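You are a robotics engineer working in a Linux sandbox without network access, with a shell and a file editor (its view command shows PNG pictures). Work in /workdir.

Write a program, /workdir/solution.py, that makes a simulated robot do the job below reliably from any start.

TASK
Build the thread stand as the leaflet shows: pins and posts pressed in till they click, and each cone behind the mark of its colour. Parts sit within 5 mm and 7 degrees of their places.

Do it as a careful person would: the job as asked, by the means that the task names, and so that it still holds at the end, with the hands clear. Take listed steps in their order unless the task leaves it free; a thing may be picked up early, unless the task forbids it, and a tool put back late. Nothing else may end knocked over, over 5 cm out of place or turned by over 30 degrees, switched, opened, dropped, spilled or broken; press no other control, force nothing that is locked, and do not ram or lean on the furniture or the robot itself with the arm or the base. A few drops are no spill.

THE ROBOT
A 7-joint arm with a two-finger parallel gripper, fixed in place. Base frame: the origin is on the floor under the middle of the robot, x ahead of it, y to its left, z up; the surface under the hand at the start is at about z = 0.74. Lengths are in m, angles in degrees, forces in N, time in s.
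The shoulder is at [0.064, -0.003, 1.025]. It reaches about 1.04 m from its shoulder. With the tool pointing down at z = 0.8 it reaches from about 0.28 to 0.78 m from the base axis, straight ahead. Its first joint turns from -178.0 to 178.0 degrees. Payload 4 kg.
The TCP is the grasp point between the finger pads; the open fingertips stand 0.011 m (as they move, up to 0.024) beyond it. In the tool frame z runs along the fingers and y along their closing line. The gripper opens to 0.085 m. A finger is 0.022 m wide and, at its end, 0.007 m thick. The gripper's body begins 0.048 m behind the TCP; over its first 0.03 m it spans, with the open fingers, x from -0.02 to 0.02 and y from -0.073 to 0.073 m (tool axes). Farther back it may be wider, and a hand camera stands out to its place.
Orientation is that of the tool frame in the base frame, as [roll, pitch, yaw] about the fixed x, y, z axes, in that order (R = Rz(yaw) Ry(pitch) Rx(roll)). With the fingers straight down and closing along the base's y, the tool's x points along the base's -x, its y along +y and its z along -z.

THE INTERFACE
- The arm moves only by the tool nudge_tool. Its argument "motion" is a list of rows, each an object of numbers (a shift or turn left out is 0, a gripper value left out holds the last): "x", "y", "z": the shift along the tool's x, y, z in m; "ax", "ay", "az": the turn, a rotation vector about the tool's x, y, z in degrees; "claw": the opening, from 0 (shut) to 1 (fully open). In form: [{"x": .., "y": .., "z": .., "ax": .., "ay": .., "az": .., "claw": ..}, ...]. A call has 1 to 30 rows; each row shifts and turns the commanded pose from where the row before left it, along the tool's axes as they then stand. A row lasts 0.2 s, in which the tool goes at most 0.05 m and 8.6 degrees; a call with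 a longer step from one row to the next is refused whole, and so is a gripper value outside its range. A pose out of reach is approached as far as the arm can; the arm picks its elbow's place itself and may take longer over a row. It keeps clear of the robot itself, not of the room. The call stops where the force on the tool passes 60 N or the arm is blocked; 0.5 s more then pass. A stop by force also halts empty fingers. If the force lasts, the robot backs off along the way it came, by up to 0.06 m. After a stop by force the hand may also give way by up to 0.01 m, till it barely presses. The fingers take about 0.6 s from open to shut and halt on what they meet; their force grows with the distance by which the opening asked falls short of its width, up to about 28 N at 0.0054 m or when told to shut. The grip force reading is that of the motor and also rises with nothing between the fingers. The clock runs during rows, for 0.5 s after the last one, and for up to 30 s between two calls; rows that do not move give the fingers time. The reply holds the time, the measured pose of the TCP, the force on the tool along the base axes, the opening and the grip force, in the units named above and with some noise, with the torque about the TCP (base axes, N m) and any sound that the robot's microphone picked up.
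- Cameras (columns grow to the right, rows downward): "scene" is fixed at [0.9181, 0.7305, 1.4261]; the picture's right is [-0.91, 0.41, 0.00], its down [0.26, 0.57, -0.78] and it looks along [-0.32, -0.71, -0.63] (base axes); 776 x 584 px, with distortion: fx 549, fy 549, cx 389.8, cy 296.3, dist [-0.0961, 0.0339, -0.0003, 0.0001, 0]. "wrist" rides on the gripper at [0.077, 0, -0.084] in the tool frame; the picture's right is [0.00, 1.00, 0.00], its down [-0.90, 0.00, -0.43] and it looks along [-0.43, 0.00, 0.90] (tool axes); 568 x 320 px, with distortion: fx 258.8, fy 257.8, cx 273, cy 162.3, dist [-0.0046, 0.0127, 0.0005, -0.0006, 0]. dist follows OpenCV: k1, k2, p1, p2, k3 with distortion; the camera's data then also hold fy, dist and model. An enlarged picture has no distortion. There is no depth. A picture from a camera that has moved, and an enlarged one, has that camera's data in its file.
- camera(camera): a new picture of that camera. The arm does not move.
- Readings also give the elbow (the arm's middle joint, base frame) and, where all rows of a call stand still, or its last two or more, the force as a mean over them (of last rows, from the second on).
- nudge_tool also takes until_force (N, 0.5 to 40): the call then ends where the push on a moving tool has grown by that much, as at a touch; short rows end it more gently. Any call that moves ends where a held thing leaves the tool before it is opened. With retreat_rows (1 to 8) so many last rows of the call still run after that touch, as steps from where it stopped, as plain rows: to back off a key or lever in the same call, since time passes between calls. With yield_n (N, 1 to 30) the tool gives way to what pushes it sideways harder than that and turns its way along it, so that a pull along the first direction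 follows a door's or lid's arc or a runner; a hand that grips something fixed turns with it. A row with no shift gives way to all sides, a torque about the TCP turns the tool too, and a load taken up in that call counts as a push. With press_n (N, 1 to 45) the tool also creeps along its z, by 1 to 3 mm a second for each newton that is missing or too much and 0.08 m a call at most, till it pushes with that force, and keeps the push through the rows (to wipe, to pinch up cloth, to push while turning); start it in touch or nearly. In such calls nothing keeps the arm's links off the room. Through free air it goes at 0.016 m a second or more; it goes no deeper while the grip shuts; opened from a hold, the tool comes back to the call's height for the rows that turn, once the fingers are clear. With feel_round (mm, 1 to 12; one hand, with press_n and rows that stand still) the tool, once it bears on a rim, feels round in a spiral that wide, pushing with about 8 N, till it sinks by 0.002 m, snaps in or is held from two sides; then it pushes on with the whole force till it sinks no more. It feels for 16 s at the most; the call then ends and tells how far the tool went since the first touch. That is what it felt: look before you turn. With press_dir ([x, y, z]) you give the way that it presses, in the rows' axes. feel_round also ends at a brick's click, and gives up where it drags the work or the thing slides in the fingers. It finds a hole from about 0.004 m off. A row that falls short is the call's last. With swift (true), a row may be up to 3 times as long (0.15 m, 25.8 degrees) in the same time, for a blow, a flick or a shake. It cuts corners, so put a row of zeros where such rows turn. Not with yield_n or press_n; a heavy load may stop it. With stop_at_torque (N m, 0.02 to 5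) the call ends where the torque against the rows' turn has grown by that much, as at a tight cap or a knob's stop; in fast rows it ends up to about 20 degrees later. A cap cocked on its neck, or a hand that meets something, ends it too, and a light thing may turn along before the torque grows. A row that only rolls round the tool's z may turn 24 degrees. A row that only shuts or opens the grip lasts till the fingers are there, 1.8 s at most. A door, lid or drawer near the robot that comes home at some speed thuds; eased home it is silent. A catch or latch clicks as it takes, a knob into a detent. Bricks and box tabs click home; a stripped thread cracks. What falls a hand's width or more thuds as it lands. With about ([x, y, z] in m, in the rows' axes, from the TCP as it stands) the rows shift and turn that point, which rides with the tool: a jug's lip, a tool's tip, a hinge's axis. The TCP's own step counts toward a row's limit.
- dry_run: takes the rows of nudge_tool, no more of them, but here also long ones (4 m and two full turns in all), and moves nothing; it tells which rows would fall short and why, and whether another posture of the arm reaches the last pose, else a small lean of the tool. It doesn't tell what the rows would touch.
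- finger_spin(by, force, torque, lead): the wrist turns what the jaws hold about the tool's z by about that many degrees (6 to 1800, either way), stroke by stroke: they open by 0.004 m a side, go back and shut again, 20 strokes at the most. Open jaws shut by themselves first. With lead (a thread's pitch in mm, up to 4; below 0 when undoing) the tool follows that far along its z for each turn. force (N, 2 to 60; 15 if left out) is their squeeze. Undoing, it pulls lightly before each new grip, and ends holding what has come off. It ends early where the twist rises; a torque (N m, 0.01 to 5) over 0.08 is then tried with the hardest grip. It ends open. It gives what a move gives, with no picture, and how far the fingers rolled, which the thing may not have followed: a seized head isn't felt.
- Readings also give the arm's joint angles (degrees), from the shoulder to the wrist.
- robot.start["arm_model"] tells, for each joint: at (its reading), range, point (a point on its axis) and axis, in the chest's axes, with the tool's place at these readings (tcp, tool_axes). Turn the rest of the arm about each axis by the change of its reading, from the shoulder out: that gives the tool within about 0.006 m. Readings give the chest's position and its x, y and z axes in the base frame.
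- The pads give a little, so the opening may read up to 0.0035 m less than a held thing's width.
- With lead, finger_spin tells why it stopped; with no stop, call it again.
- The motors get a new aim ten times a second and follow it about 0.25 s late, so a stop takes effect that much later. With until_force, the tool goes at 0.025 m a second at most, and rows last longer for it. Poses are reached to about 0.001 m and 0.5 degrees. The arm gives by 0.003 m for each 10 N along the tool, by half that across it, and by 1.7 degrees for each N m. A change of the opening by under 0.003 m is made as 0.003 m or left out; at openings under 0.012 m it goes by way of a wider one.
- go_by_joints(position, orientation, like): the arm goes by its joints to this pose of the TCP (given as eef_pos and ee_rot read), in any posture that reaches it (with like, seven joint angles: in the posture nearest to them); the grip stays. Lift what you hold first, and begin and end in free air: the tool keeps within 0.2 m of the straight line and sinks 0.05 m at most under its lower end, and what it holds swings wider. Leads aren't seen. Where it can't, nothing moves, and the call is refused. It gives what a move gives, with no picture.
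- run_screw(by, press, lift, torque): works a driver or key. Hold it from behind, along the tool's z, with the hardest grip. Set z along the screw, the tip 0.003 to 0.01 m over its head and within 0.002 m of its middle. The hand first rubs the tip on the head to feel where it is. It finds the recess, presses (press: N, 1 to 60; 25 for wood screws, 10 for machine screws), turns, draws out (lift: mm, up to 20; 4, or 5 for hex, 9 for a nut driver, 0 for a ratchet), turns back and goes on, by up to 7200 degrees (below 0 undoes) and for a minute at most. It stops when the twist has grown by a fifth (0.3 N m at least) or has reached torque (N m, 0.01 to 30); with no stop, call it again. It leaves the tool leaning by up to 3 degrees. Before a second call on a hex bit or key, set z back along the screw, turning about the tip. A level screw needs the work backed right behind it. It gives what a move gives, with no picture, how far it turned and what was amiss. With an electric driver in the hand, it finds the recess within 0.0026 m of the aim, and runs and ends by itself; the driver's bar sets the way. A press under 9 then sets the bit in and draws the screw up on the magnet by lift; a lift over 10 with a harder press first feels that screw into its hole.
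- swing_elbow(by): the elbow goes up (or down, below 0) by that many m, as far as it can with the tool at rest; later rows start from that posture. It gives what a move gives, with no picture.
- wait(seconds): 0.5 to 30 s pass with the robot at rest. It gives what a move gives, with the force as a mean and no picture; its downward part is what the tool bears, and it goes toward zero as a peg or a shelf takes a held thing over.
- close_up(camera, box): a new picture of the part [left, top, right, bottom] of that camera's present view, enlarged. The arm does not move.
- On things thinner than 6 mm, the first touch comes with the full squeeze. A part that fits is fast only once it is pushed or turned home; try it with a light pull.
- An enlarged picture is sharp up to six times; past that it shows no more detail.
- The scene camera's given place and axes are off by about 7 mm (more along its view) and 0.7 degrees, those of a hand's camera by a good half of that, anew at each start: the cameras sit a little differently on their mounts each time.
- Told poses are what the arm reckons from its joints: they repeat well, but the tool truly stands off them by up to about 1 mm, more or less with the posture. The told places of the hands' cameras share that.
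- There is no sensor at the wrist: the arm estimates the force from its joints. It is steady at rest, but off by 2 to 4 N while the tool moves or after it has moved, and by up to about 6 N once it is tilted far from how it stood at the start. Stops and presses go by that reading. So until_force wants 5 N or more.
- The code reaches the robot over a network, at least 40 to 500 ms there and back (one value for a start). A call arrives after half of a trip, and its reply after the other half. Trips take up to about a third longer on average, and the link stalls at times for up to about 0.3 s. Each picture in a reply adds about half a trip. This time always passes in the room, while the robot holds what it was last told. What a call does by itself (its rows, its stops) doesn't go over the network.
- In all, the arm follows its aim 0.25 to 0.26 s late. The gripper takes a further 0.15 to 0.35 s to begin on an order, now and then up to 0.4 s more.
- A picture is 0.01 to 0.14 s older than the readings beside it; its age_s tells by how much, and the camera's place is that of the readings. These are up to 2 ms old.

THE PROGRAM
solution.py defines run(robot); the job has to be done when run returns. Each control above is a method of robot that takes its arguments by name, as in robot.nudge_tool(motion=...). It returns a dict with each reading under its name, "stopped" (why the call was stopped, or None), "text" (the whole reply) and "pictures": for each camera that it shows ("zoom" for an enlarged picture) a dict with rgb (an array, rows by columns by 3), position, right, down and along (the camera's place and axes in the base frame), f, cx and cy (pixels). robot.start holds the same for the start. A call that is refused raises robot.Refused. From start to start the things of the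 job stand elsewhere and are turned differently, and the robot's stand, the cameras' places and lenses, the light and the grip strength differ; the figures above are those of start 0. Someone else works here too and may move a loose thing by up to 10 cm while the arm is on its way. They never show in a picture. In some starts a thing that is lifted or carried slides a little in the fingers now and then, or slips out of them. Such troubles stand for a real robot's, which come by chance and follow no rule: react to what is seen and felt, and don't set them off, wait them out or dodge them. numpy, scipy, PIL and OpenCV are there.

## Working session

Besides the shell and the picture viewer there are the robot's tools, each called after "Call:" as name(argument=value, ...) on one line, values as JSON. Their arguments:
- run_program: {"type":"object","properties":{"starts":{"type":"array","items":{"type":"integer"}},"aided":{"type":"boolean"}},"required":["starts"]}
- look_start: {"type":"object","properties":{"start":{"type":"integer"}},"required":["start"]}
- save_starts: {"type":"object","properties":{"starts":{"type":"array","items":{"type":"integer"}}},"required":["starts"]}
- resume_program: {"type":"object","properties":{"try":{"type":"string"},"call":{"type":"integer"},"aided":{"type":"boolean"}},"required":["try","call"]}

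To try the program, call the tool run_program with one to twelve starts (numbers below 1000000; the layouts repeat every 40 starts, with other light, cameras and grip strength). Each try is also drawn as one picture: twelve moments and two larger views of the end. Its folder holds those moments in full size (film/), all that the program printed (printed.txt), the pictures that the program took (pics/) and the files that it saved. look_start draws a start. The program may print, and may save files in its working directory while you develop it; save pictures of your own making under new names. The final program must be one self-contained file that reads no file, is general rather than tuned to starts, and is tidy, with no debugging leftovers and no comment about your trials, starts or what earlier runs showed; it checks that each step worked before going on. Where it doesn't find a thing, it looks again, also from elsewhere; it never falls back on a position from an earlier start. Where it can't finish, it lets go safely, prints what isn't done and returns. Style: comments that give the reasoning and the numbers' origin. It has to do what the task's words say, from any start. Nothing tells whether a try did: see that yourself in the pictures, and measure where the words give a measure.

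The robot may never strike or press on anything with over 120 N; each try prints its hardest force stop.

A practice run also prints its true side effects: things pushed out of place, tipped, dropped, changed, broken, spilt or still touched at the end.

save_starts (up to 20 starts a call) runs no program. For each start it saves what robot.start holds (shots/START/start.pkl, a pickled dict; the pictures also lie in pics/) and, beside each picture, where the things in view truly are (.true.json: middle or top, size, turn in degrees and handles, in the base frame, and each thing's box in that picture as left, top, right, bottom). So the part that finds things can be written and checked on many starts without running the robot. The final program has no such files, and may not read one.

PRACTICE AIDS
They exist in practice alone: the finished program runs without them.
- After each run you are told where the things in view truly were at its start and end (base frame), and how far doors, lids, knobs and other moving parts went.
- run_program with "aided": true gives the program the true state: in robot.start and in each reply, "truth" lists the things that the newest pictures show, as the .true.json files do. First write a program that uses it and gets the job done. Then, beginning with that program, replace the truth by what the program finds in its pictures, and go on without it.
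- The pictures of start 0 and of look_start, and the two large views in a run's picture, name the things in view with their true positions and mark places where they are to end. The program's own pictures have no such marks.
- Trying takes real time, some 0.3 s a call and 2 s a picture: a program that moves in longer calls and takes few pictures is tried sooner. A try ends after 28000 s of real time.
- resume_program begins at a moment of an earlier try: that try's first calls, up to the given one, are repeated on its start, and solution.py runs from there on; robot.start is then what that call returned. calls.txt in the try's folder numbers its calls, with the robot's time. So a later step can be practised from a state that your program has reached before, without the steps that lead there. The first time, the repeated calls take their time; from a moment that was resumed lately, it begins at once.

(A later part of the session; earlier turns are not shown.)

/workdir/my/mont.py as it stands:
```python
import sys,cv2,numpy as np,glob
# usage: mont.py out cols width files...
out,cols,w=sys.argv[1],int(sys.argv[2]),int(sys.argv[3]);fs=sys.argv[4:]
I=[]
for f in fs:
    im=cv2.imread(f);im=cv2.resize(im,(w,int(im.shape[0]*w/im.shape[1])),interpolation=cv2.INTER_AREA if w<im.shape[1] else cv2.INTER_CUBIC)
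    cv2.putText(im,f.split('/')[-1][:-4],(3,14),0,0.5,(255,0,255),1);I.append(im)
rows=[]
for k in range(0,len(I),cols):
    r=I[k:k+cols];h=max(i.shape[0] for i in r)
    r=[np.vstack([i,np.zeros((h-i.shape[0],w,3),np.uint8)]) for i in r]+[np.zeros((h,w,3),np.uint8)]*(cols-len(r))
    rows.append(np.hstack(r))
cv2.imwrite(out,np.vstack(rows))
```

```bash
cd /workdir; cat > my/lib1.py <<'EOF'
import numpy as np, cv2, pickle, time
from scipy.spatial.transform import Rotation as Ro
np.set_printoptions(precision=4,suppress=True,linewidth=160)
UP=np.array([0,0,1.])
def Rz(a): return Ro.from_euler('z',a,degrees=True).as_matrix()
def Ry(a): return Ro.from_euler('y',a,degrees=True).as_matrix()
def hand(yaw,tilt): return Rz(yaw)@Ry(-tilt)@np.diag([1.,-1,-1])
def rv(R): return Ro.from_matrix(R).as_rotvec(degrees=True)
def rm(v): return Ro.from_rotvec(v,degrees=True).as_matrix()
def tip(w): return 0.0245-0.0571*(1-np.sqrt(1-((w/2-0.005)/0.0571)**2))
class A:
    def __init__(s,robot):
        s.r=robot; s.take(robot.start); s.P,s.Q=s.p.copy(),s.R.copy(); s.shots=[]
    def take(s,o):
        s.o=o
        if 'eef_pos' in o:
            s.p=np.array(o['eef_pos']); s.R=Ro.from_euler('xyz',o['ee_rot'],degrees=True).as_matrix()
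        return o
    def say(s,tag):
        o=s.o
        extra=[l for l in o['text'].split('\n') if l.split(':')[0] not in ('t','eef_pos','ee_rot','contact_force','ft_torque','width','gripper_force','joint angles','elbow','chest position','chest axes',"joints allow a turn about the tool's z of")]
        print(tag,s.p,'e',((s.p-s.P)*1000).round(1),rv(s.R@s.Q.T).round(1),'F',o['contact_force'],'w',o['width'],o['gripper_force'],'j',np.round(o['joint angles']).astype(int),extra or '')
    def go(s,p,R=None,step=0.04,claw=None,free=True,tag='go',**k):
        R=s.Q if R is None else R
        p=np.array(p,float); d=p-s.P; v=rv(s.Q.T@R)
        n=max(1,int(np.ceil(1.5*max(np.linalg.norm(d)/step,np.linalg.norm(v)/7))))
        if 'until_force' in k: f=np.linspace(0,1,n+1)
        else:
            f=np.linspace(0,1,n+1); f=f*f*(3-2*f)
        rows=[]
        for i in range(n):
            t=(s.Q@rm(v*f[i])).T@d*(f[i+1]-f[i])
            row=dict(zip(('x','y','z','ax','ay','az'),map(float,[*t,*(v*(f[i+1]-f[i]))])))
            if claw is not None: row['claw']=claw/0.085
            rows.append(row)
        for i in range(0,n,30):
            o=s.take(s.r.nudge_tool(motion=rows[i:i+30],**k))
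            if o['stopped']: break
        s.P,s.Q=p,R
        s.say(tag)
        if o['stopped']: s.P,s.Q=s.p.copy(),s.R.copy()
        elif free: s.P=s.P+0.4*(s.p-s.P); s.Q=rm(0.4*rv(s.R@s.Q.T))@s.Q
        return o
    def grip(s,w):
        o=s.take(s.r.nudge_tool(motion=[{'claw':w/0.085}])); s.say('grip'); return o
    def zoom(s,X,half,name):
        c=s.p+s.R@np.array([0.0762,0.0006,-0.0855]); d=s.R.T@(np.array(X)-c)
        z=d@[-0.4295,0,0.903]; u=273+258.8*d[1]/z; v=162+258*(d@[-0.903,0,-0.4295])/z
        hw=half; hh=half*320/568
        u=np.clip(u,hw,568-hw);v=np.clip(v,hh,320-hh)
        o=s.r.close_up(camera='wrist',box=[int(u-hw),int(v-hh),int(u+hw),int(v+hh)])
        s.keep(name,o['pictures']['zoom'],o)
    def keep(s,name,pic,o):
        pickle.dump(dict(pic=pic,p=s.p,R=s.R,truth=o.get('truth')),open(name+'.pkl','wb'))
        cv2.imwrite(name+'.png',pic['rgb'][:,:,::-1])
    def full(s,name):
        o=s.r.camera(camera='wrist'); s.keep(name,o['pictures']['wrist'],o)
    def side(s,X,half,name):
        p=pickle.load(open('/workdir/shots/3/start.pkl','rb'))['pictures']['scene']; d=np.array(X)-p['position']; z=d@p['along']
        u,v=p['cx']+p['f']*(d@p['right'])/z, p['cy']+p['f']*(d@p['down'])/z
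        hw=half; hh=half*.75
        u=np.clip(u,hw,776-hw);v=np.clip(v,hh,584-hh)
        o=s.r.close_up(camera='scene',box=[int(u-hw),int(v-hh),int(u+hw),int(v+hh)]); s.keep(name,o['pictures']['zoom'],o)
    def truth(s,name,near=None):
        T=[t for t in s.o['truth'] if name in t['name']]
        if near is not None: T.sort(key=lambda t:np.linalg.norm(np.array(t['centre'][:2])-near[:2]))
        return T
    def tell(s,name,near):
        T=s.truth(name,near)
        if T: print('   TRUE',name,T[0]['centre'],T[0]['foot_top_z'],T[0]['tilt'],T[0]['yaw'])
    def home(s):
        s.go([s.p[0],s.p[1],1.15])
        o=s.take(s.r.go_by_joints(position=[0.58,0,1.15],orientation=list(Ro.from_matrix(hand(0,25)).as_euler('xyz',degrees=True)),like=[0,15,0,80,0,60,0]))
        s.P,s.Q=s.p.copy(),s.R.copy()
    def over(s,p,R,z,claw=None):
        s.go([s.P[0],s.P[1],z]); s.go([p[0],p[1],z],R,claw=claw); s.go(p,R)
EOF
cat my/lib1.py > solution.py; cat >> solution.py <<'EOF'
def run(robot):
    a=A(robot)
    a.home()
    a.go([0.62,0,1.1],hand(0,25)); a.full('over')
    a.zoom([.66,.26,.78],100,'overL');a.zoom([.66,-.28,.78],100,'overR')
    for i,(yaw,tilt,p) in enumerate([(0,25,[.70,-.01,.88]),(55,35,[.73,-.04,.94]),(-55,35,[.73,.02,.94]),(0,10,[.67,-.01,.94])]):
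        a.go(p,hand(yaw,tilt)); a.full('cal%d'%i)
    # pull
    R=hand(0,10)
    a.go([0.815,-0.01,0.80],hand(0,12))
    a.go([0.815,-0.01,0.7565],step=0.015)
    a.go([0.803,-0.01,0.7565],step=0.01,free=False)
    a.go([0.775,-0.01,0.750],hand(0,3),step=0.008,free=False); a.tell('base',a.p)
    a.go([0.735,-0.01,0.750],hand(0,-2),step=0.008,free=False); a.tell('base',a.p)
    a.go(a.p+[0.008,0,0.0],step=0.01,free=False)
    a.go(a.p+[0.0,0,0.05])
    a.go([0.64,-0.01,0.92],hand(0,15)); a.full('base')
    B=np.array(a.truth('base')[0]['centre']); print(B)
    # pin
    R=hand(15,15); G=np.array([0.75,0.187,0.848])
    a.over(G+[0,0,0.07],R,0.93,claw=0.04)
    a.zoom(G+[0,0,0.0],60,'pinlook')
    a.go(G,step=0.02); a.grip(0); a.zoom(G,60,'pingrip')
    g=a.p.copy()
    a.go(G+[0,0,0.04],step=0.01); a.tell('pin',a.p)
    H=np.array([B[0],B[1],0.762]); R=hand(0,15)
    dz=g[2]-0.748
    a.go(H+[0,0,dz+0.026],R)
    a.go(H+[0,0,dz+0.004],R,step=0.01); a.tell('pin',a.p)
    a.zoom(H+[0,0,.04],80,'pinhover'); a.zoom(H,45,'pintip'); a.side(H+[0,0,.05],70,'pinside')
    a.go(H+[0,0,dz-0.03],R,step=0.004,until_force=6); a.tell('pin',a.p)
    for i in range(8):
        a.go(a.P-[0,0,0.002],step=0.002,free=False,tag='push'); a.tell('pin',a.p)
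        if a.o['contact_force'][2]>42: break
    a.P=a.P; a.go(a.p,free=False); a.grip(0.04); a.go(a.p+[0,0,0.06]); a.tell('pin',a.p)
EOF
cat > my/last.sh <<'EOF'
ls -d /workdir/runs/* | tail -1
EOF
```

```text
(no output)
```

Call:
run_program(starts=[3], aided=true)

```text
start 3: the program ran to its end; ended at 67 s after 48 calls; force stops 0; side effects: none; picture: runs/009_start3/film.png
truly, at the start (base frame, m): thread stand base middle [0.75, -0.01, 0.751], turned 90.0 degrees; felted saucer middle [0.75, -0.225, 0.753], turned 90.0 degrees; cone holder middle [0.75, 0.247, 0.768], turned 90.0 degrees; red overlocker cone middle [0.66, 0.327, 0.803], turned 90.0 degrees; felted saucer middle [0.66, -0.225, 0.753], turned 90.0 degrees; cone holder middle [0.66, 0.247, 0.768], turned 90.0 degrees; yellow overlocker cone middle [0.57, 0.327, 0.803], turned 90.0 degrees; felted saucer middle [0.57, -0.225, 0.753], turned 90.0 degrees; cone holder middle [0.57, 0.247, 0.768], turned 90.0 degrees; blue overlocker cone middle [0.75, 0.327, 0.803], turned 90.0 degrees; thread guide middle [0.66, -0.365, 0.761], turned 180.0 degrees; spool pin middle [0.75, 0.187, 0.81], turned 90.0 degrees; spool pin middle [0.66, 0.187, 0.81], turned 90.0 degrees; spool pin middle [0.57, 0.187, 0.81], turned 90.0 degrees; tall post middle [0.69, -0.305, 0.864], turned 90.0 degrees; tall post middle [0.59, -0.305, 0.864], turned 90.0 degrees
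truly, at the end (base frame, m): thread stand base middle [0.69, -0.01, 0.751], turned 90.0 degrees; felted saucer middle [0.75, -0.225, 0.753], turned 90.0 degrees; cone holder middle [0.75, 0.247, 0.768], turned 90.0 degrees; red overlocker cone middle [0.66, 0.327, 0.803], turned 90.0 degrees; felted saucer middle [0.66, -0.225, 0.753], turned 90.0 degrees; cone holder middle [0.66, 0.247, 0.768], turned 90.0 degrees; yellow overlocker cone middle [0.57, 0.327, 0.803], turned 90.0 degrees; felted saucer middle [0.57, -0.225, 0.753], turned 90.0 degrees; cone holder middle [0.57, 0.247, 0.768], turned 90.0 degrees; blue overlocker cone middle [0.75, 0.327, 0.803], turned 90.0 degrees; thread guide middle [0.66, -0.365, 0.761], turned 180.0 degrees; spool pin middle [0.751, -0.011, 0.761], turned 93.0 degrees; spool pin middle [0.66, 0.187, 0.81], turned 90.0 degrees; spool pin middle [0.57, 0.187, 0.81], turned 90.0 degrees; tall post middle [0.69, -0.305, 0.864], turned 90.0 degrees; tall post middle [0.59, -0.305, 0.864], turned 90.0 degrees
96  0.8649] e [-0.1  0.4 -0.3] [-0.  -0.2 -0.1] F [0.7, -1.5, 0.4] w 0.0076 31.8 j [  5  43  11  81 -12  42  10] 
   TRUE pin [0.69, -0.009, 0.828] [0.766, 0.891] 0 75.0
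go [ 0.6901 -0.0098  0.8612] e [ 0.1  0.2 30. ] [-0.  -0.2 -0.1] F [0.5, -1.6, 1.5] w 0.0076 31.1 j [  5  43  11  81 -12  42  10] ["stopped in row 5: the force on the tool changed by as much as was asked; the commanded pose now lies on the row's line, as far along as the tool got"]
   TRUE pin [0.69, -0.009, 0.825] [0.762, 0.887] 0 75.0
push [ 0.6902 -0.0097  0.8612] e [0.1 0.1 2. ] [0. 0. 0.] F [-0.3, -1.5, 4.2] w 0.0076 32.6 j [  5  43  11  81 -12  42  10] 
   TRUE pin [0.69, -0.009, 0.825] [0.762, 0.887] 0 75.0
push [ 0.6903 -0.0098  0.8612] e [0.2 0.  4. ] [0. 0. 0.] F [-1.1, -1.5, 7.0] w 0.0076 31.2 j [  5  43  11  81 -12  42  10] 
   TRUE pin [0.69, -0.009, 0.825] [0.762, 0.887] 0 75.0
push [ 0.6904 -0.0097  0.8612] e [0.3 0.1 6. ] [-0.1 -0.2 -0. ] F [-0.6, -1.6, 8.8] w 0.0076 31.8 j [  5  43  11  81 -12  42  10] 
   TRUE pin [0.69, -0.009, 0.825] [0.762, 0.887] 0 75.0
push [ 0.6906 -0.0099  0.8612] e [ 0.5 -0.1  8. ] [ 0.1 -0.3  0. ] F [-0.8, -1.1, 11.3] w 0.0076 32.4 j [  5  43  11  81 -12  42  10] 
   TRUE pin [0.691, -0.009, 0.825] [0.762, 0.887] 0 75.0
push [ 0.6921 -0.0097  0.8611] e [2.  0.1 9.9] [-0.  -0.3  0. ] F [-0.8, -1.3, 12.7] w 0.0076 31.5 j [  5  43  11  81 -12  42  10] 
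   TRUE pin [0.692, -0.009, 0.825] [0.762, 0.887] 1 75.0
push [ 0.6927 -0.0096  0.8611] e [ 2.6  0.2 11.9] [-0.1 -0.4 -0. ] F [-1.8, -1.6, 15.5] w 0.0076 31.9 j [  5  43  11  81 -12  42  10] 
   TRUE pin [0.692, -0.009, 0.825] [0.762, 0.887] 2 75.0
push [ 0.6928 -0.0097  0.8611] e [ 2.7  0.1 13.9] [-0.  -0.6  0. ] F [-1.0, -0.9, 17.9] w 0.0076 31.5 j [  5  43  11  81 -12  41  10] 
   TRUE pin [0.692, -0.009, 0.825] [0.762, 0.887] 2 75.0
push [ 0.6944 -0.0097  0.861 ] e [ 4.3  0.1 15.8] [-0.  -0.8  0. ] F [-0.6, -0.7, 20.5] w 0.0076 31.6 j [  5  43  11  81 -12  41  10] 
   TRUE pin [0.694, -0.009, 0.825] [0.762, 0.887] 3 75.0
go [ 0.6944 -0.0095  0.861 ] e [0.  0.2 0. ] [-0.2  0.1  0. ] F [0.3, -1.4, 2.1] w 0.0076 31.8 j [  5  44  11  80 -12  43   9] 
grip [ 0.6942 -0.0093  0.86  ] e [-0.2  0.4 -1. ] [-0.2  0.1  0. ] F [0.1, -0.8, 0.8] w 0.0404 0.0 j [  5  44  11  80 -12  43   9] ['mean force: [0.16, -0.96, 1.31]']
go [ 0.6935 -0.0092  0.9198] e [-0.7  0.1 -0.2] [-0.2  0.2  0. ] F [0.0, -1.0, -1.3] w 0.0404 0.0 j [  6  40  12  76 -10  51   8] 
   TRUE pin [0.751, -0.011, 0.761] [0.738, 0.783] 107 93.0
```

```bash
cd /workdir; r=$(sh my/last.sh); head -n 36 $r/printed.txt | cut -c1-200; ls $r
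```

```text
go [ 0.4568 -0.0524  1.15  ] e [0.  0.2 0. ] [ 0.1 -0.1  0. ] F [0.3, -1.2, -2.0] w 0.0852 0.0 j [122 -38  79  76  40 108 149] 
go [ 0.6204 -0.0001  1.1001] e [ 0.4 -0.1  0.1] [-0.1 -0.1  0.2] F [-0.1, -2.2, 0.7] w 0.0852 0.1 j [ 0 16  0 82  0 56  0] 
go [ 0.701  -0.0107  0.8796] e [ 1.  -0.7 -0.4] [-0.1 -0.1  0.2] F [-0.1, -1.6, 0.6] w 0.0852 0.1 j [-2 39  0 90 -1 27  2] 
go [ 0.7301 -0.0401  0.941 ] e [ 0.1 -0.1  1. ] [-0.2 -0.1 -0. ] F [-0.3, 0.1, 1.3] w 0.0852 0.0 j [-36  53 -41  64   0  55  68] 
go [0.7306 0.0198 0.94  ] e [ 0.6 -0.2  0. ] [ 0.  -0.1 -0. ] F [-0.3, -2.8, -1.0] w 0.0852 0.1 j [ 38  52  47  68  -4  54 -62] 
go [ 0.6704 -0.0099  0.94  ] e [0.4 0.1 0. ] [-0.2  0.  -0.3] F [0.2, -0.1, 0.0] w 0.0852 0.1 j [  6  39  13  72 -10  60   8] 
go [ 0.8151 -0.0095  0.7999] e [ 0.1  0.5 -0.1] [0. 0. 0.] F [-0.9, -2.2, 0.1] w 0.0852 0.1 j [  2  67  12  39 -12  63   6] 
go [ 0.8148 -0.0099  0.7559] e [-0.2  0.1 -0.6] [0. 0. 0.] F [0.0, -1.6, 0.7] w 0.0852 0.2 j [  2  70  11  40 -13  58   6] 
go [ 0.8049 -0.0098  0.7582] e [1.9 0.2 1.7] [-0.  -0.3 -0.1] F [4.4, -0.3, -1.6] w 0.0852 0.1 j [  3  68  11  46 -13  55   6] 
go [ 0.7832 -0.0092  0.7603] e [ 8.2  0.8 10.3] [ 0.1 -0.9  0.1] F [15.3, 0.0, 5.3] w 0.0852 0.3 j [  2  72  12  34 -12  70   5] 
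   TRUE base [0.729, -0.01, 0.751] [0.74, 0.762] 0 90.0
go [ 0.7442 -0.0094  0.7583] e [9.2 0.6 8.3] [ 0.  -1.5  0.1] F [14.7, -0.8, 3.8] w 0.0852 0.4 j [  3  69  11  42 -11  70   6] 
   TRUE base [0.69, -0.01, 0.751] [0.74, 0.762] 0 90.0
go [ 0.7521 -0.0092  0.7589] e [-0.1  0.2  0.6] [ 0.  -0.2 -0. ] F [-0.3, 0.2, 0.4] w 0.0852 0.1 j [  2  72  12  34 -11  76   5] 
go [ 0.7521 -0.0096  0.8089] e [ 0.  -0.4 -0. ] [-0.  -0.2 -0.1] F [1.0, -0.7, -0.8] w 0.0852 0.0 j [  2  69  12  32 -11  82   4] 
go [ 0.6399 -0.0095  0.9208] e [-0.1  0.5  0.8] [0.1 0.  0. ] F [1.2, -1.3, -2.2] w 0.0852 0.1 j [  6  33  12  88 -11  45  10] 
[ 0.69  -0.01   0.751]
go [ 0.6407 -0.0095  0.9304] e [0.7 0.3 0.4] [0.1 0.1 0. ] F [0.9, -0.5, -1.0] w 0.0852 0.1 j [  7  32  12  87 -10  47   9] 
go [0.7503 0.187  0.9298] e [ 0.3  0.  -0.2] [-0. -0.  0.] F [-1.2, -2.3, -0.6] w 0.04 0.1 j [18 51  9 50 -8 64  4] 
go [0.7504 0.1872 0.9186] e [0.4 0.2 0.6] [0.1 0.  0. ] F [0.8, -0.1, -0.4] w 0.04 0.1 j [18 51  9 52 -8 62  4] 
go [0.7496 0.1875 0.8472] e [-0.4  0.5 -0.8] [0.  0.1 0. ] F [0.6, -0.4, 1.1] w 0.0396 0.0 j [18 55  8 58 -8 53  4] 
grip [0.7504 0.187  0.8472] e [ 0.6 -0.2 -0.5] [-0.1  0.  -0. ] F [-0.9, -0.9, 0.7] w 0.0076 31.8 j [18 55  8 58 -8 53  4] ['mean force: [-0.6, -0.78, 0.76]']
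go [0.7497 0.1871 0.8883] e [-0.3  0.1  0.3] [0.  0.1 0. ] F [0.4, -1.0, -1.9] w 0.0076 31.4 j [18 53  8 55 -8 58  4] 
   TRUE pin [0.749, 0.187, 0.852] [0.789, 0.914] 0 90.0
go [ 0.6893 -0.0106  0.8874] e [-0.7 -0.6  0.2] [-0.4  0.  -0.2] F [0.1, 1.4, -1.7] w 0.0076 31.8 j [  6  41  12  79 -11  46   9] 
go [ 0.6899 -0.0096  0.8649] e [-0.1  0.4 -0.3] [-0.  -0.2 -0.1] F [0.7, -1.5, 0.4] w 0.0076 31.8 j [  5  43  11  81 -12  42  10] 
   TRUE pin [0.69, -0.009, 0.828] [0.766, 0.891] 0 75.0
go [ 0.6901 -0.0098  0.8612] e [ 0.1  0.2 30. ] [-0.  -0.2 -0.1] F [0.5, -1.6, 1.5] w 0.0076 31.1 j [  5  43  11  81 -12  42  10] ["stopped in row 5: the force on the tool changed by as much as was as
   TRUE pin [0.69, -0.009, 0.825] [0.762, 0.887] 0 75.0
push [ 0.6902 -0.0097  0.8612] e [0.1 0.1 2. ] [0. 0. 0.] F [-0.3, -1.5, 4.2] w 0.0076 32.6 j [  5  43  11  81 -12  42  10] 
   TRUE pin [0.69, -0.009, 0.825] [0.762, 0.887] 0 75.0
push [ 0.6903 -0.0098  0.8612] e [0.2 0.  4. ] [0. 0. 0.] F [-1.1, -1.5, 7.0] w 0.0076 31.2 j [  5  43  11  81 -12  42  10] 
   TRUE pin [0.69, -0.009, 0.825] [0.762, 0.887] 0 75.0
push [ 0.6904 -0.0097  0.8612] e [0.3 0.1 6. ] [-0.1 -0.2 -0. ] F [-0.6, -1.6, 8.8] w 0.0076 31.8 j [  5  43  11  81 -12  42  10] 
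   TRUE pin [0.69, -0.009, 0.825] [0.762, 0.887] 0 75.0
push [ 0.6906 -0.0099  0.8612] e [ 0.5 -0.1  8. ] [ 0.1 -0.3  0. ] F [-0.8, -1.1, 11.3] w 0.0076 32.4 j [  5  43  11  81 -12  42  10] 
base.pkl
base.png
cal0.pkl
cal0.png
cal1.pkl
cal1.png
cal2.pkl
cal2.png
cal3.pkl
cal3.png
calls.txt
film
film.png
over.pkl
over.png
overL.pkl
overL.png
overR.pkl
overR.png
pics
pingrip.pkl
pingrip.png
pinhover.pkl
pinhover.png
pinlook.pkl
pinlook.png
pinside.pkl
pinside.png
pintip.pkl
pintip.png
printed.txt
solution.py
```

```bash
cd /workdir; r=$(sh my/last.sh); python my/mont.py my/v.png 3 568 $r/{over,overL,overR,cal1,cal2,base,pinlook,pingrip,pinhover,pintip,pinside}.png
```

```text
(no output)
```

View /workdir/my/v.png

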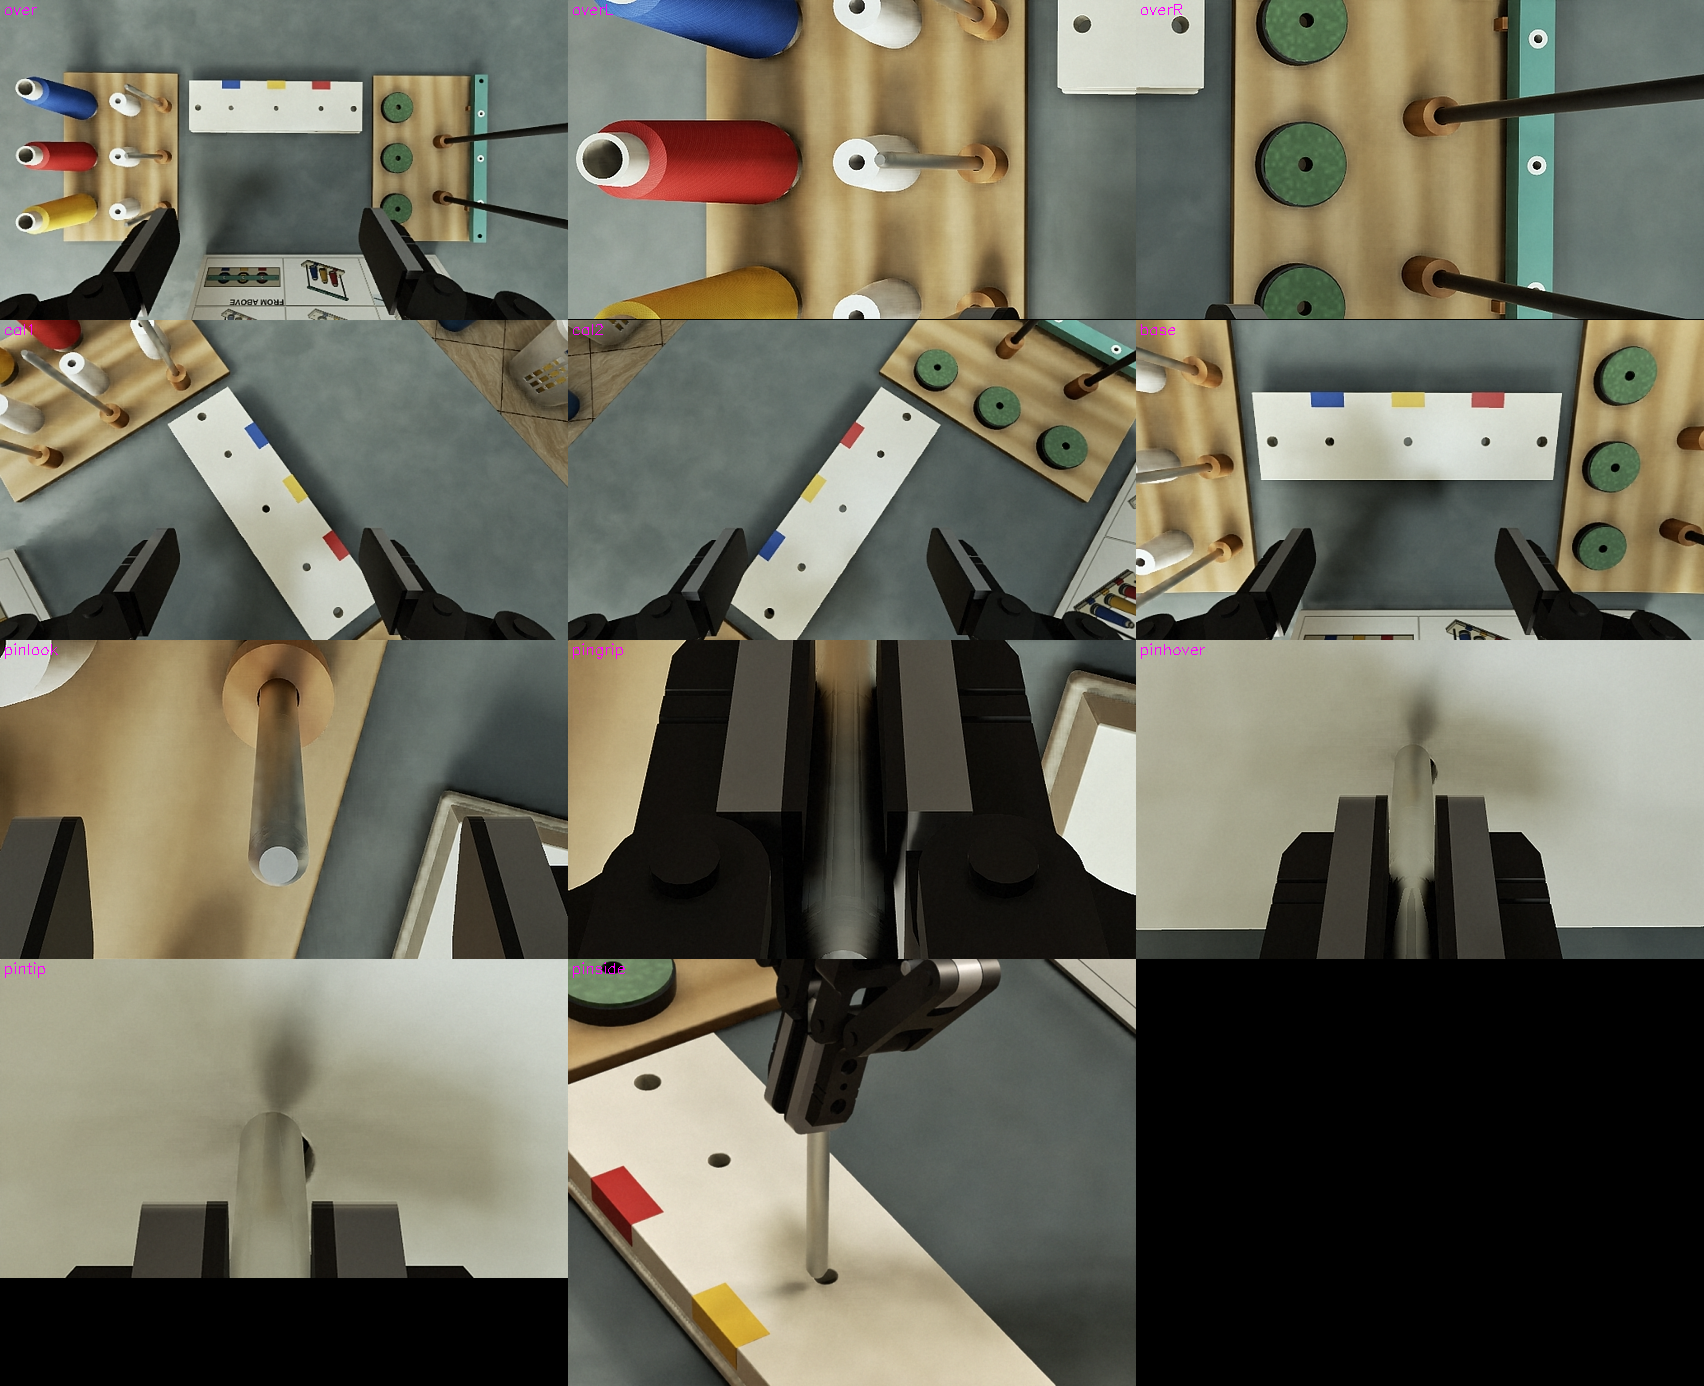

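```bash
cd /workdir; cat > my/vis0.py <<'EOF'
import numpy as np, cv2, pickle
from scipy.spatial.transform import Rotation as Ro
from scipy.optimize import least_squares
from scipy import ndimage as ndi
np.set_printoptions(precision=4,suppress=True,linewidth=160)
class View:
    def __init__(s,pic,mount=np.zeros(6)):
        s.pic=pic; s.rgb=pic['rgb'].astype(np.float32); s.set(mount)
        s.f=np.array([pic['f'],pic.get('fy',pic['f'])]); s.c=np.array([pic['cx'],pic['cy']])
        s.dist=np.array(pic.get('dist',np.zeros(5)),float)
    def set(s,m):
        A=np.array([s.pic['right'],s.pic['down'],s.pic['along']]).T
        U,_,V=np.linalg.svd(A);A=U@V
        s.o=np.array(s.pic['position'])+A@m[:3]; s.A=A@Ro.from_rotvec(m[3:]).as_matrix()
    def px(s,X):
        d=(np.asarray(X)-s.o)@s.A; q=d[...,:2]/d[...,2:]
        k1,k2,p1,p2,k3=s.dist; x,y=q[...,0],q[...,1]; r=x*x+y*y; g=1+r*(k1+r*(k2+r*k3))
        q=np.stack([x*g+2*p1*x*y+p2*(r+2*x*x),y*g+p1*(r+2*y*y)+2*p2*x*y],-1)
        return q*s.f+s.c
    def hit(s,uv,z):
        q=cv2.undistortPoints(((np.asarray(uv,float)-s.c)/s.f).reshape(-1,1,2),np.eye(3),s.dist).reshape(-1,2)
        d=np.c_[q,np.ones(len(q))]@s.A.T
        return (s.o+d*((z-s.o[2])/d[:,2:])).squeeze()
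    def at(s,X):
        uv=s.px(X).astype(np.float32)
        return cv2.remap(s.rgb,uv[...,0],uv[...,1],cv2.INTER_LINEAR)
    def plan(s,c,half,res):
        g=np.arange(-half,half+res/2,res); X=np.zeros((len(g),len(g),3))+c
        X[...,0]+=g[:,None];X[...,1]+=g[None]
        return s.at(X),X
def ring(v,c,r,span,sign=0,n=48):
    c=np.array(c,float)
    a=np.arange(n)*2*np.pi/n; e=np.c_[np.cos(a),np.sin(a),0*a]
    for it in range(3):
        t=np.linspace(-span,span,41)
        I=v.at(c+e[:,None]*(r+t)[None,:,None])
        G=ndi.gaussian_filter1d(I,1.5,axis=1,order=1)
        G=np.linalg.norm(G,axis=2) if not sign else sign*G.sum(2)
        k=np.clip(G.argmax(1),1,39);i=np.arange(n)
        den=G[i,k-1]-2*G[i,k]+G[i,k+1]
        rr=r+t[k]+np.clip(.5*(G[i,k-1]-G[i,k+1])/np.minimum(den,-1e-6),-1,1)*(t[1]-t[0])
        P=(c+e*rr[:,None])[:,:2]
        f=least_squares(lambda q:(np.linalg.norm(P-q[:2],axis=1)-q[2])*1e3,[*c[:2],r],loss='cauchy',f_scale=.15,x_scale=1e-3)
        c[:2]=f.x[:2];r=f.x[2];span*=.7
    return c,r,np.mean(np.abs(f.fun)<.3)
def load(p): return pickle.load(open(p,'rb'))
EOF
cat > my/t1.py <<'EOF'
from vis0 import *
r='/workdir/runs/009_start3/'
ys=[-.133,-.077,0,.077,.133]
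obs=[]
for n in ['over','cal0','cal1','cal2','cal3']:
    v=View(load(r+n+'.pkl')['pic'])
    for i,y in enumerate(ys):
        c=np.array([.746,-.01+y,.762])
        im,X=v.plan(c,.012,.0005); g=ndi.gaussian_filter(im.sum(2),5)-ndi.gaussian_filter(im.sum(2),12); k=np.unravel_index(g.argmin(),g.shape)
        c,rad,q=ring(v,X[k],.005,.003,1)
        print(n,c,round(rad*1e3,2),q)
        if q>.6: obs.append((v,i,v.px(c)))
def res(p):
    out=[]
    for v,i,uv in obs:
        v.set(p[:6]); out.append(v.px([p[6+2*i],p[7+2*i],.762])-uv)
    return np.r_[np.ravel(out),p[:3]/.004*.2,p[3:6]/.007*.2]
f=least_squares(res,np.r_[np.zeros(6),np.ravel([[.746,y-.01] for y in ys])],x_scale=1e-3)
print(f.x[:3]*1e3,np.degrees(f.x[3:6]));print(f.x[6:].reshape(-1,2));print(f.fun[:-6].reshape(-1,2).round(2).T)
print(np.sqrt(np.diag(np.linalg.inv(f.jac.T@f.jac)))*.2*1e3)
np.save('m3.npy',f.x[:6])
EOF
cd my; python t1.py
```

```text
over [ 0.7442 -0.1399  0.762 ] 5.18 0.5
over [ 0.7446 -0.0836  0.762 ] 3.99 0.6041666666666666
over [ 0.7444 -0.0058  0.762 ] 3.9 0.625
over [0.7446 0.0716 0.762 ] 3.79 0.4583333333333333
over [0.7454 0.129  0.762 ] 5.04 0.5833333333333334
cal0 [ 0.7441 -0.1418  0.762 ] 5.28 0.8333333333333334
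cal0 [ 0.7442 -0.0856  0.762 ] 4.33 0.9791666666666666
cal0 [ 0.7444 -0.0083  0.762 ] 4.38 0.7708333333333334
cal0 [0.7445 0.0697 0.762 ] 4.36 1.0
cal0 [0.7446 0.127  0.762 ] 5.32 0.9166666666666666
cal1 [ 0.7426 -0.1441  0.762 ] 5.35 0.9375
cal1 [ 0.7427 -0.0876  0.762 ] 4.3 0.7708333333333334
cal1 [ 0.7427 -0.0099  0.762 ] 4.28 0.75
cal1 [0.7428 0.0677 0.762 ] 4.25 0.875
cal1 [0.7427 0.1247 0.762 ] 5.15 0.8125
cal2 [ 0.748  -0.1424  0.762 ] 5.1 0.7916666666666666
cal2 [ 0.7482 -0.0859  0.762 ] 4.32 0.8125
cal2 [ 0.7478 -0.0084  0.762 ] 4.23 0.8125
cal2 [0.748  0.0693 0.762 ] 4.26 0.8125
cal2 [0.7481 0.1264 0.762 ] 5.38 0.8333333333333334
cal3 [ 0.7439 -0.1421  0.762 ] 5.26 0.9791666666666666
cal3 [ 0.7444 -0.0856  0.762 ] 4.38 0.8333333333333334
cal3 [ 0.7448 -0.0082  0.762 ] 4.38 0.9375
cal3 [0.7452 0.0698 0.762 ] 4.24 0.8541666666666666
cal3 [0.7455 0.1269 0.762 ] 5.34 0.8125
[ 0.3831 -1.9584 -0.4821] [-0.1489  0.5706 -0.0255]
[[ 0.7457 -0.1456]
 [ 0.7459 -0.0888]
 [ 0.7459 -0.011 ]
 [ 0.746   0.0667]
 [ 0.7461  0.1236]]
[[ 0.11  0.23  0.23  0.13  0.11  0.28  0.25 -0.19 -0.13 -0.09 -0.13 -0.12 -0.06  0.   -0.18 -0.08  0.15  0.03  0.03 -0.17 -0.14 -0.34]
 [-0.09 -0.31 -0.12 -0.2  -0.13 -0.26 -0.29 -0.03  0.01  0.22  0.06 -0.04  0.19  0.26  0.14  0.15 -0.06 -0.02  0.05  0.21  0.16  0.22]]
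[0.3175 0.2762 0.2663 0.8435 1.0789 0.8827 0.1718 0.1899 0.14   0.1447 0.1218 0.1212 0.1422 0.1459 0.1697 0.1862]
```

```bash
cd /workdir/my; cat > t2.py <<'EOF'
from vis0 import *
import json
from lib1 import hand,tip
def hand_balls(w):
    t=tip(w); B=[]
    def line(a,b,r,n):
        B.extend([*p,r] for p in np.linspace(a,b,n))
    for s in (-1,1):
        y=w/2
        for x in (-1,1):
            line([x*.007,s*(y+.004),t-.004],[x*.007,s*(y+.004),t-.036],.004,6)
            line([x*.007,s*(y+.023),t-.046],[x*.007,s*(.046+.23*w),-.06-.2*w],.008,6)
            line([x*.012,s*(y+.008),t-.046],[x*.012,s*.013,-.075],.008,6)
        line([0,s*(y+.007),t-.012],[0,s*(y+.012),t-.04],.007,4)
    line([0,-.022,-.068],[0,.022,-.068],.02,3)
    line([0,0,-.105],[0,0,-.135],.04,3)
    line([0,0,-.16],[0,0,-.28],.046,5)
    line([0,0,-.31],[0,0,-.31],.07,1)
    line([.085,0,-.099],[.085,0,-.099],.023,1)
    line([.05,0,-.105],[.065,0,-.105],.011,2)
    line([-.048,0,-.088],[-.048,0,-.102],.02,2)
    line([.055,-.03,-.155],[.055,.03,-.155],.02,4)
    return np.array(B)
if __name__=='__main__':
  out=[]
  for n,R,w in [('007',hand(-45,25),.085),('010',hand(45,25),.085),('012',hand(45,25),.0256)]:
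    r='/workdir/runs/005_start3/pics/'+n+'_zoom'
    pic=json.load(open(r+'.json'));im=cv2.imread(r+'.png');pic['rgb']=im
    v=View(pic); im=cv2.convertScaleAbs(im,alpha=1.6,beta=25)
    B=hand_balls(w);X=B[:,:3]@R.T+[.66,0,1]
    off=v.px([.69,-.305,.981])-[86,247]
    for x,b in zip(X,B):
        u=v.px(x)-off;cv2.circle(im,(int(u[0]),int(u[1])),int(b[3]*v.f[0]/((x-v.o)@v.A[:,2])),(0,255,0),1)
    out.append(im[:,60:620])
  cv2.imwrite('v.png',np.hstack(out))
  r='/workdir/runs/009_start3/'
  m=np.load('m3.npy')
  for n,bx in (('cal0',.746),('cal3',.746),('base',.686)):
    v=View(load(r+n+'.pkl')['pic'],m)
    H=np.array([ring(v,[bx,-.011+y,.762],.005,.003,1)[0] for y in (-.1345,-.0777,0,.0777,.1345)])
    def edge(p,d):
        t=np.linspace(-.004,.004,161);P=np.array(p)+t[:,None,None]*np.array(d)+np.linspace(-.01,.01,9)[None,:,None]*np.cross(d,[0,0,1])
        g=np.abs(ndi.gaussian_filter1d(v.at(P).sum(2).mean(1),8,order=1));return np.array(p)@d+t[g.argmax()]
    print(n,H[:,1]-H[2,1],H[:,0].mean(),'ends',edge([bx,.141,.762],[0,1,0])-H[2,1],edge([bx,-.163,.762],[0,1,0])-H[2,1],'sides',edge([bx+.049,.03,.762],[1,0,0])-H[2,0],edge([bx-.041,.03,.762],[1,0,0])-H[2,0])
  v=View(load(r+'pinlook.pkl')['pic'],m)
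  print(ring(v,v.hit([278,225],.873),.0025,.001,-1), ring(v,v.hit([278,58],.771),.011,.002))
EOF
python t2.py
```

```text
cal0 [-0.1345 -0.0777  0.      0.0779  0.1348] 0.7457569008905656 ends 0.14981881165138258 -0.1493811883486174 sides 0.04695283699152952 -0.03904716300847055
cal3 [-0.1344 -0.0776  0.      0.0778  0.1343] 0.7460133623723442 ends 0.14937546891289105 -0.14942453108710893 sides 0.04691334185450158 -0.039586658145498554
base [-0.1345 -0.0778  0.      0.0778  0.1346] 0.6866569115643699 ends 0.14948166166632015 -0.14956833833367986 sides 0.04657244139039973 -0.03902755860960028
(array([0.7509, 0.1857, 0.873 ]), np.float64(0.0025141361655024), np.float64(0.875)) (array([0.7511, 0.1857, 0.771 ]), np.float64(0.011834474890536373), np.float64(0.8333333333333334))
```

View /workdir/my/v.png

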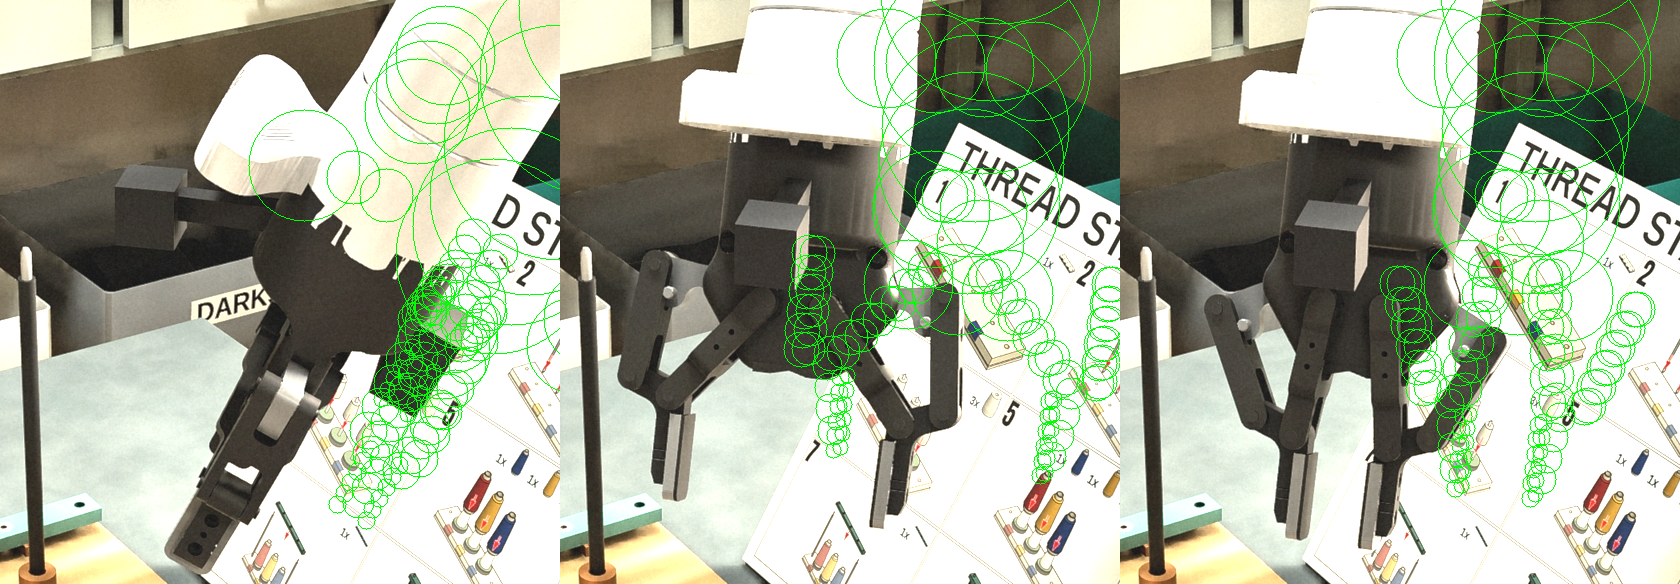

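```bash
cd /workdir/my; sed -i 's/v.px(\[.69,-.305,.981\])/v.px([.59,-.305,.981])/' t2.py; python t2.py >/dev/null
```

```text
(no output)
```

View /workdir/my/v.png

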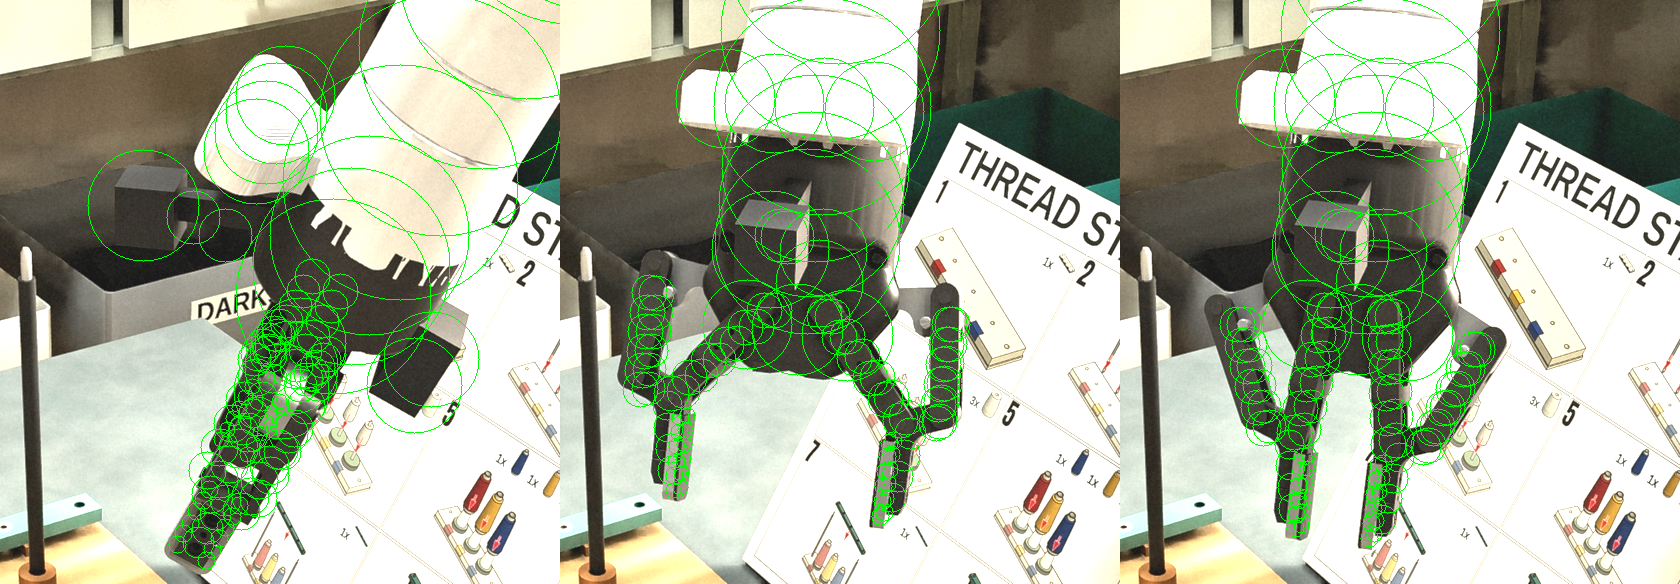

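```bash
cd /workdir; grep -n . runs/009_start3/calls.txt | sed -n '24,30p' | cut -c1-60; cat my/lib1.py > solution.py; cat >> solution.py <<'EOF'
def run(robot):
    a=A(robot)
    B=np.array([0.686,-0.0103,0.762])
    hole=lambda y:B+[0,y,0]
    def press(n,rows=10,**k):
        o=a.take(robot.nudge_tool(motion=[{}]*rows,press_n=n,press_dir=[float(x) for x in a.R.T@-UP],**k)); a.say('press'); a.P,a.Q=a.p.copy(),a.R.copy()
    for i,(x,y) in enumerate([(0.75,0.078),(0.66,0),(0.57,-0.078)]):
        R=hand(15,15); G=np.array([x,0.187,0.848])
        a.over(G+[0,0,0.07],R,0.93,claw=0.04)
        a.go(G,step=0.02); a.grip(0)
        g=a.p.copy()
        a.go(G+[0,0,0.04],step=0.01)
        H=hole(y)+[[0,0,0],[0.001,0.001,0],[-0.003,0.002,0]][i]; R=hand(0,15)
        dz=g[2]-0.748
        a.over(H+[0,0,dz+0.006],R,1.0 if i else 0.9); a.tell('pin',a.p)
        a.go(H+[0,0,dz-0.03],R,step=0.004,until_force=6); a.tell('pin',a.p)
        if i==0:
            for k in range(14):
                a.go(a.P-[0,0,0.003],step=0.003,free=False,tag='push')
                if a.o['contact_force'][2]>42 or 'click' in a.o['text']: break
        elif i==1: press(40,15)
        else: press(40,5,feel_round=5)
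        a.tell('pin',a.p)
        a.go(a.p,free=False); a.grip(0.04); a.go(a.p+[0,0,0.06]); a.tell('pin',a.p)
EOF
```

```text
24:24 40.6 s nudge_tool
25:25 43.3 s nudge_tool
26:26 44.1 s nudge_tool
27:27 44.3 s close_up
28:28 46.2 s nudge_tool
29:29 47.6 s nudge_tool
30:30 47.7 s close_up
```

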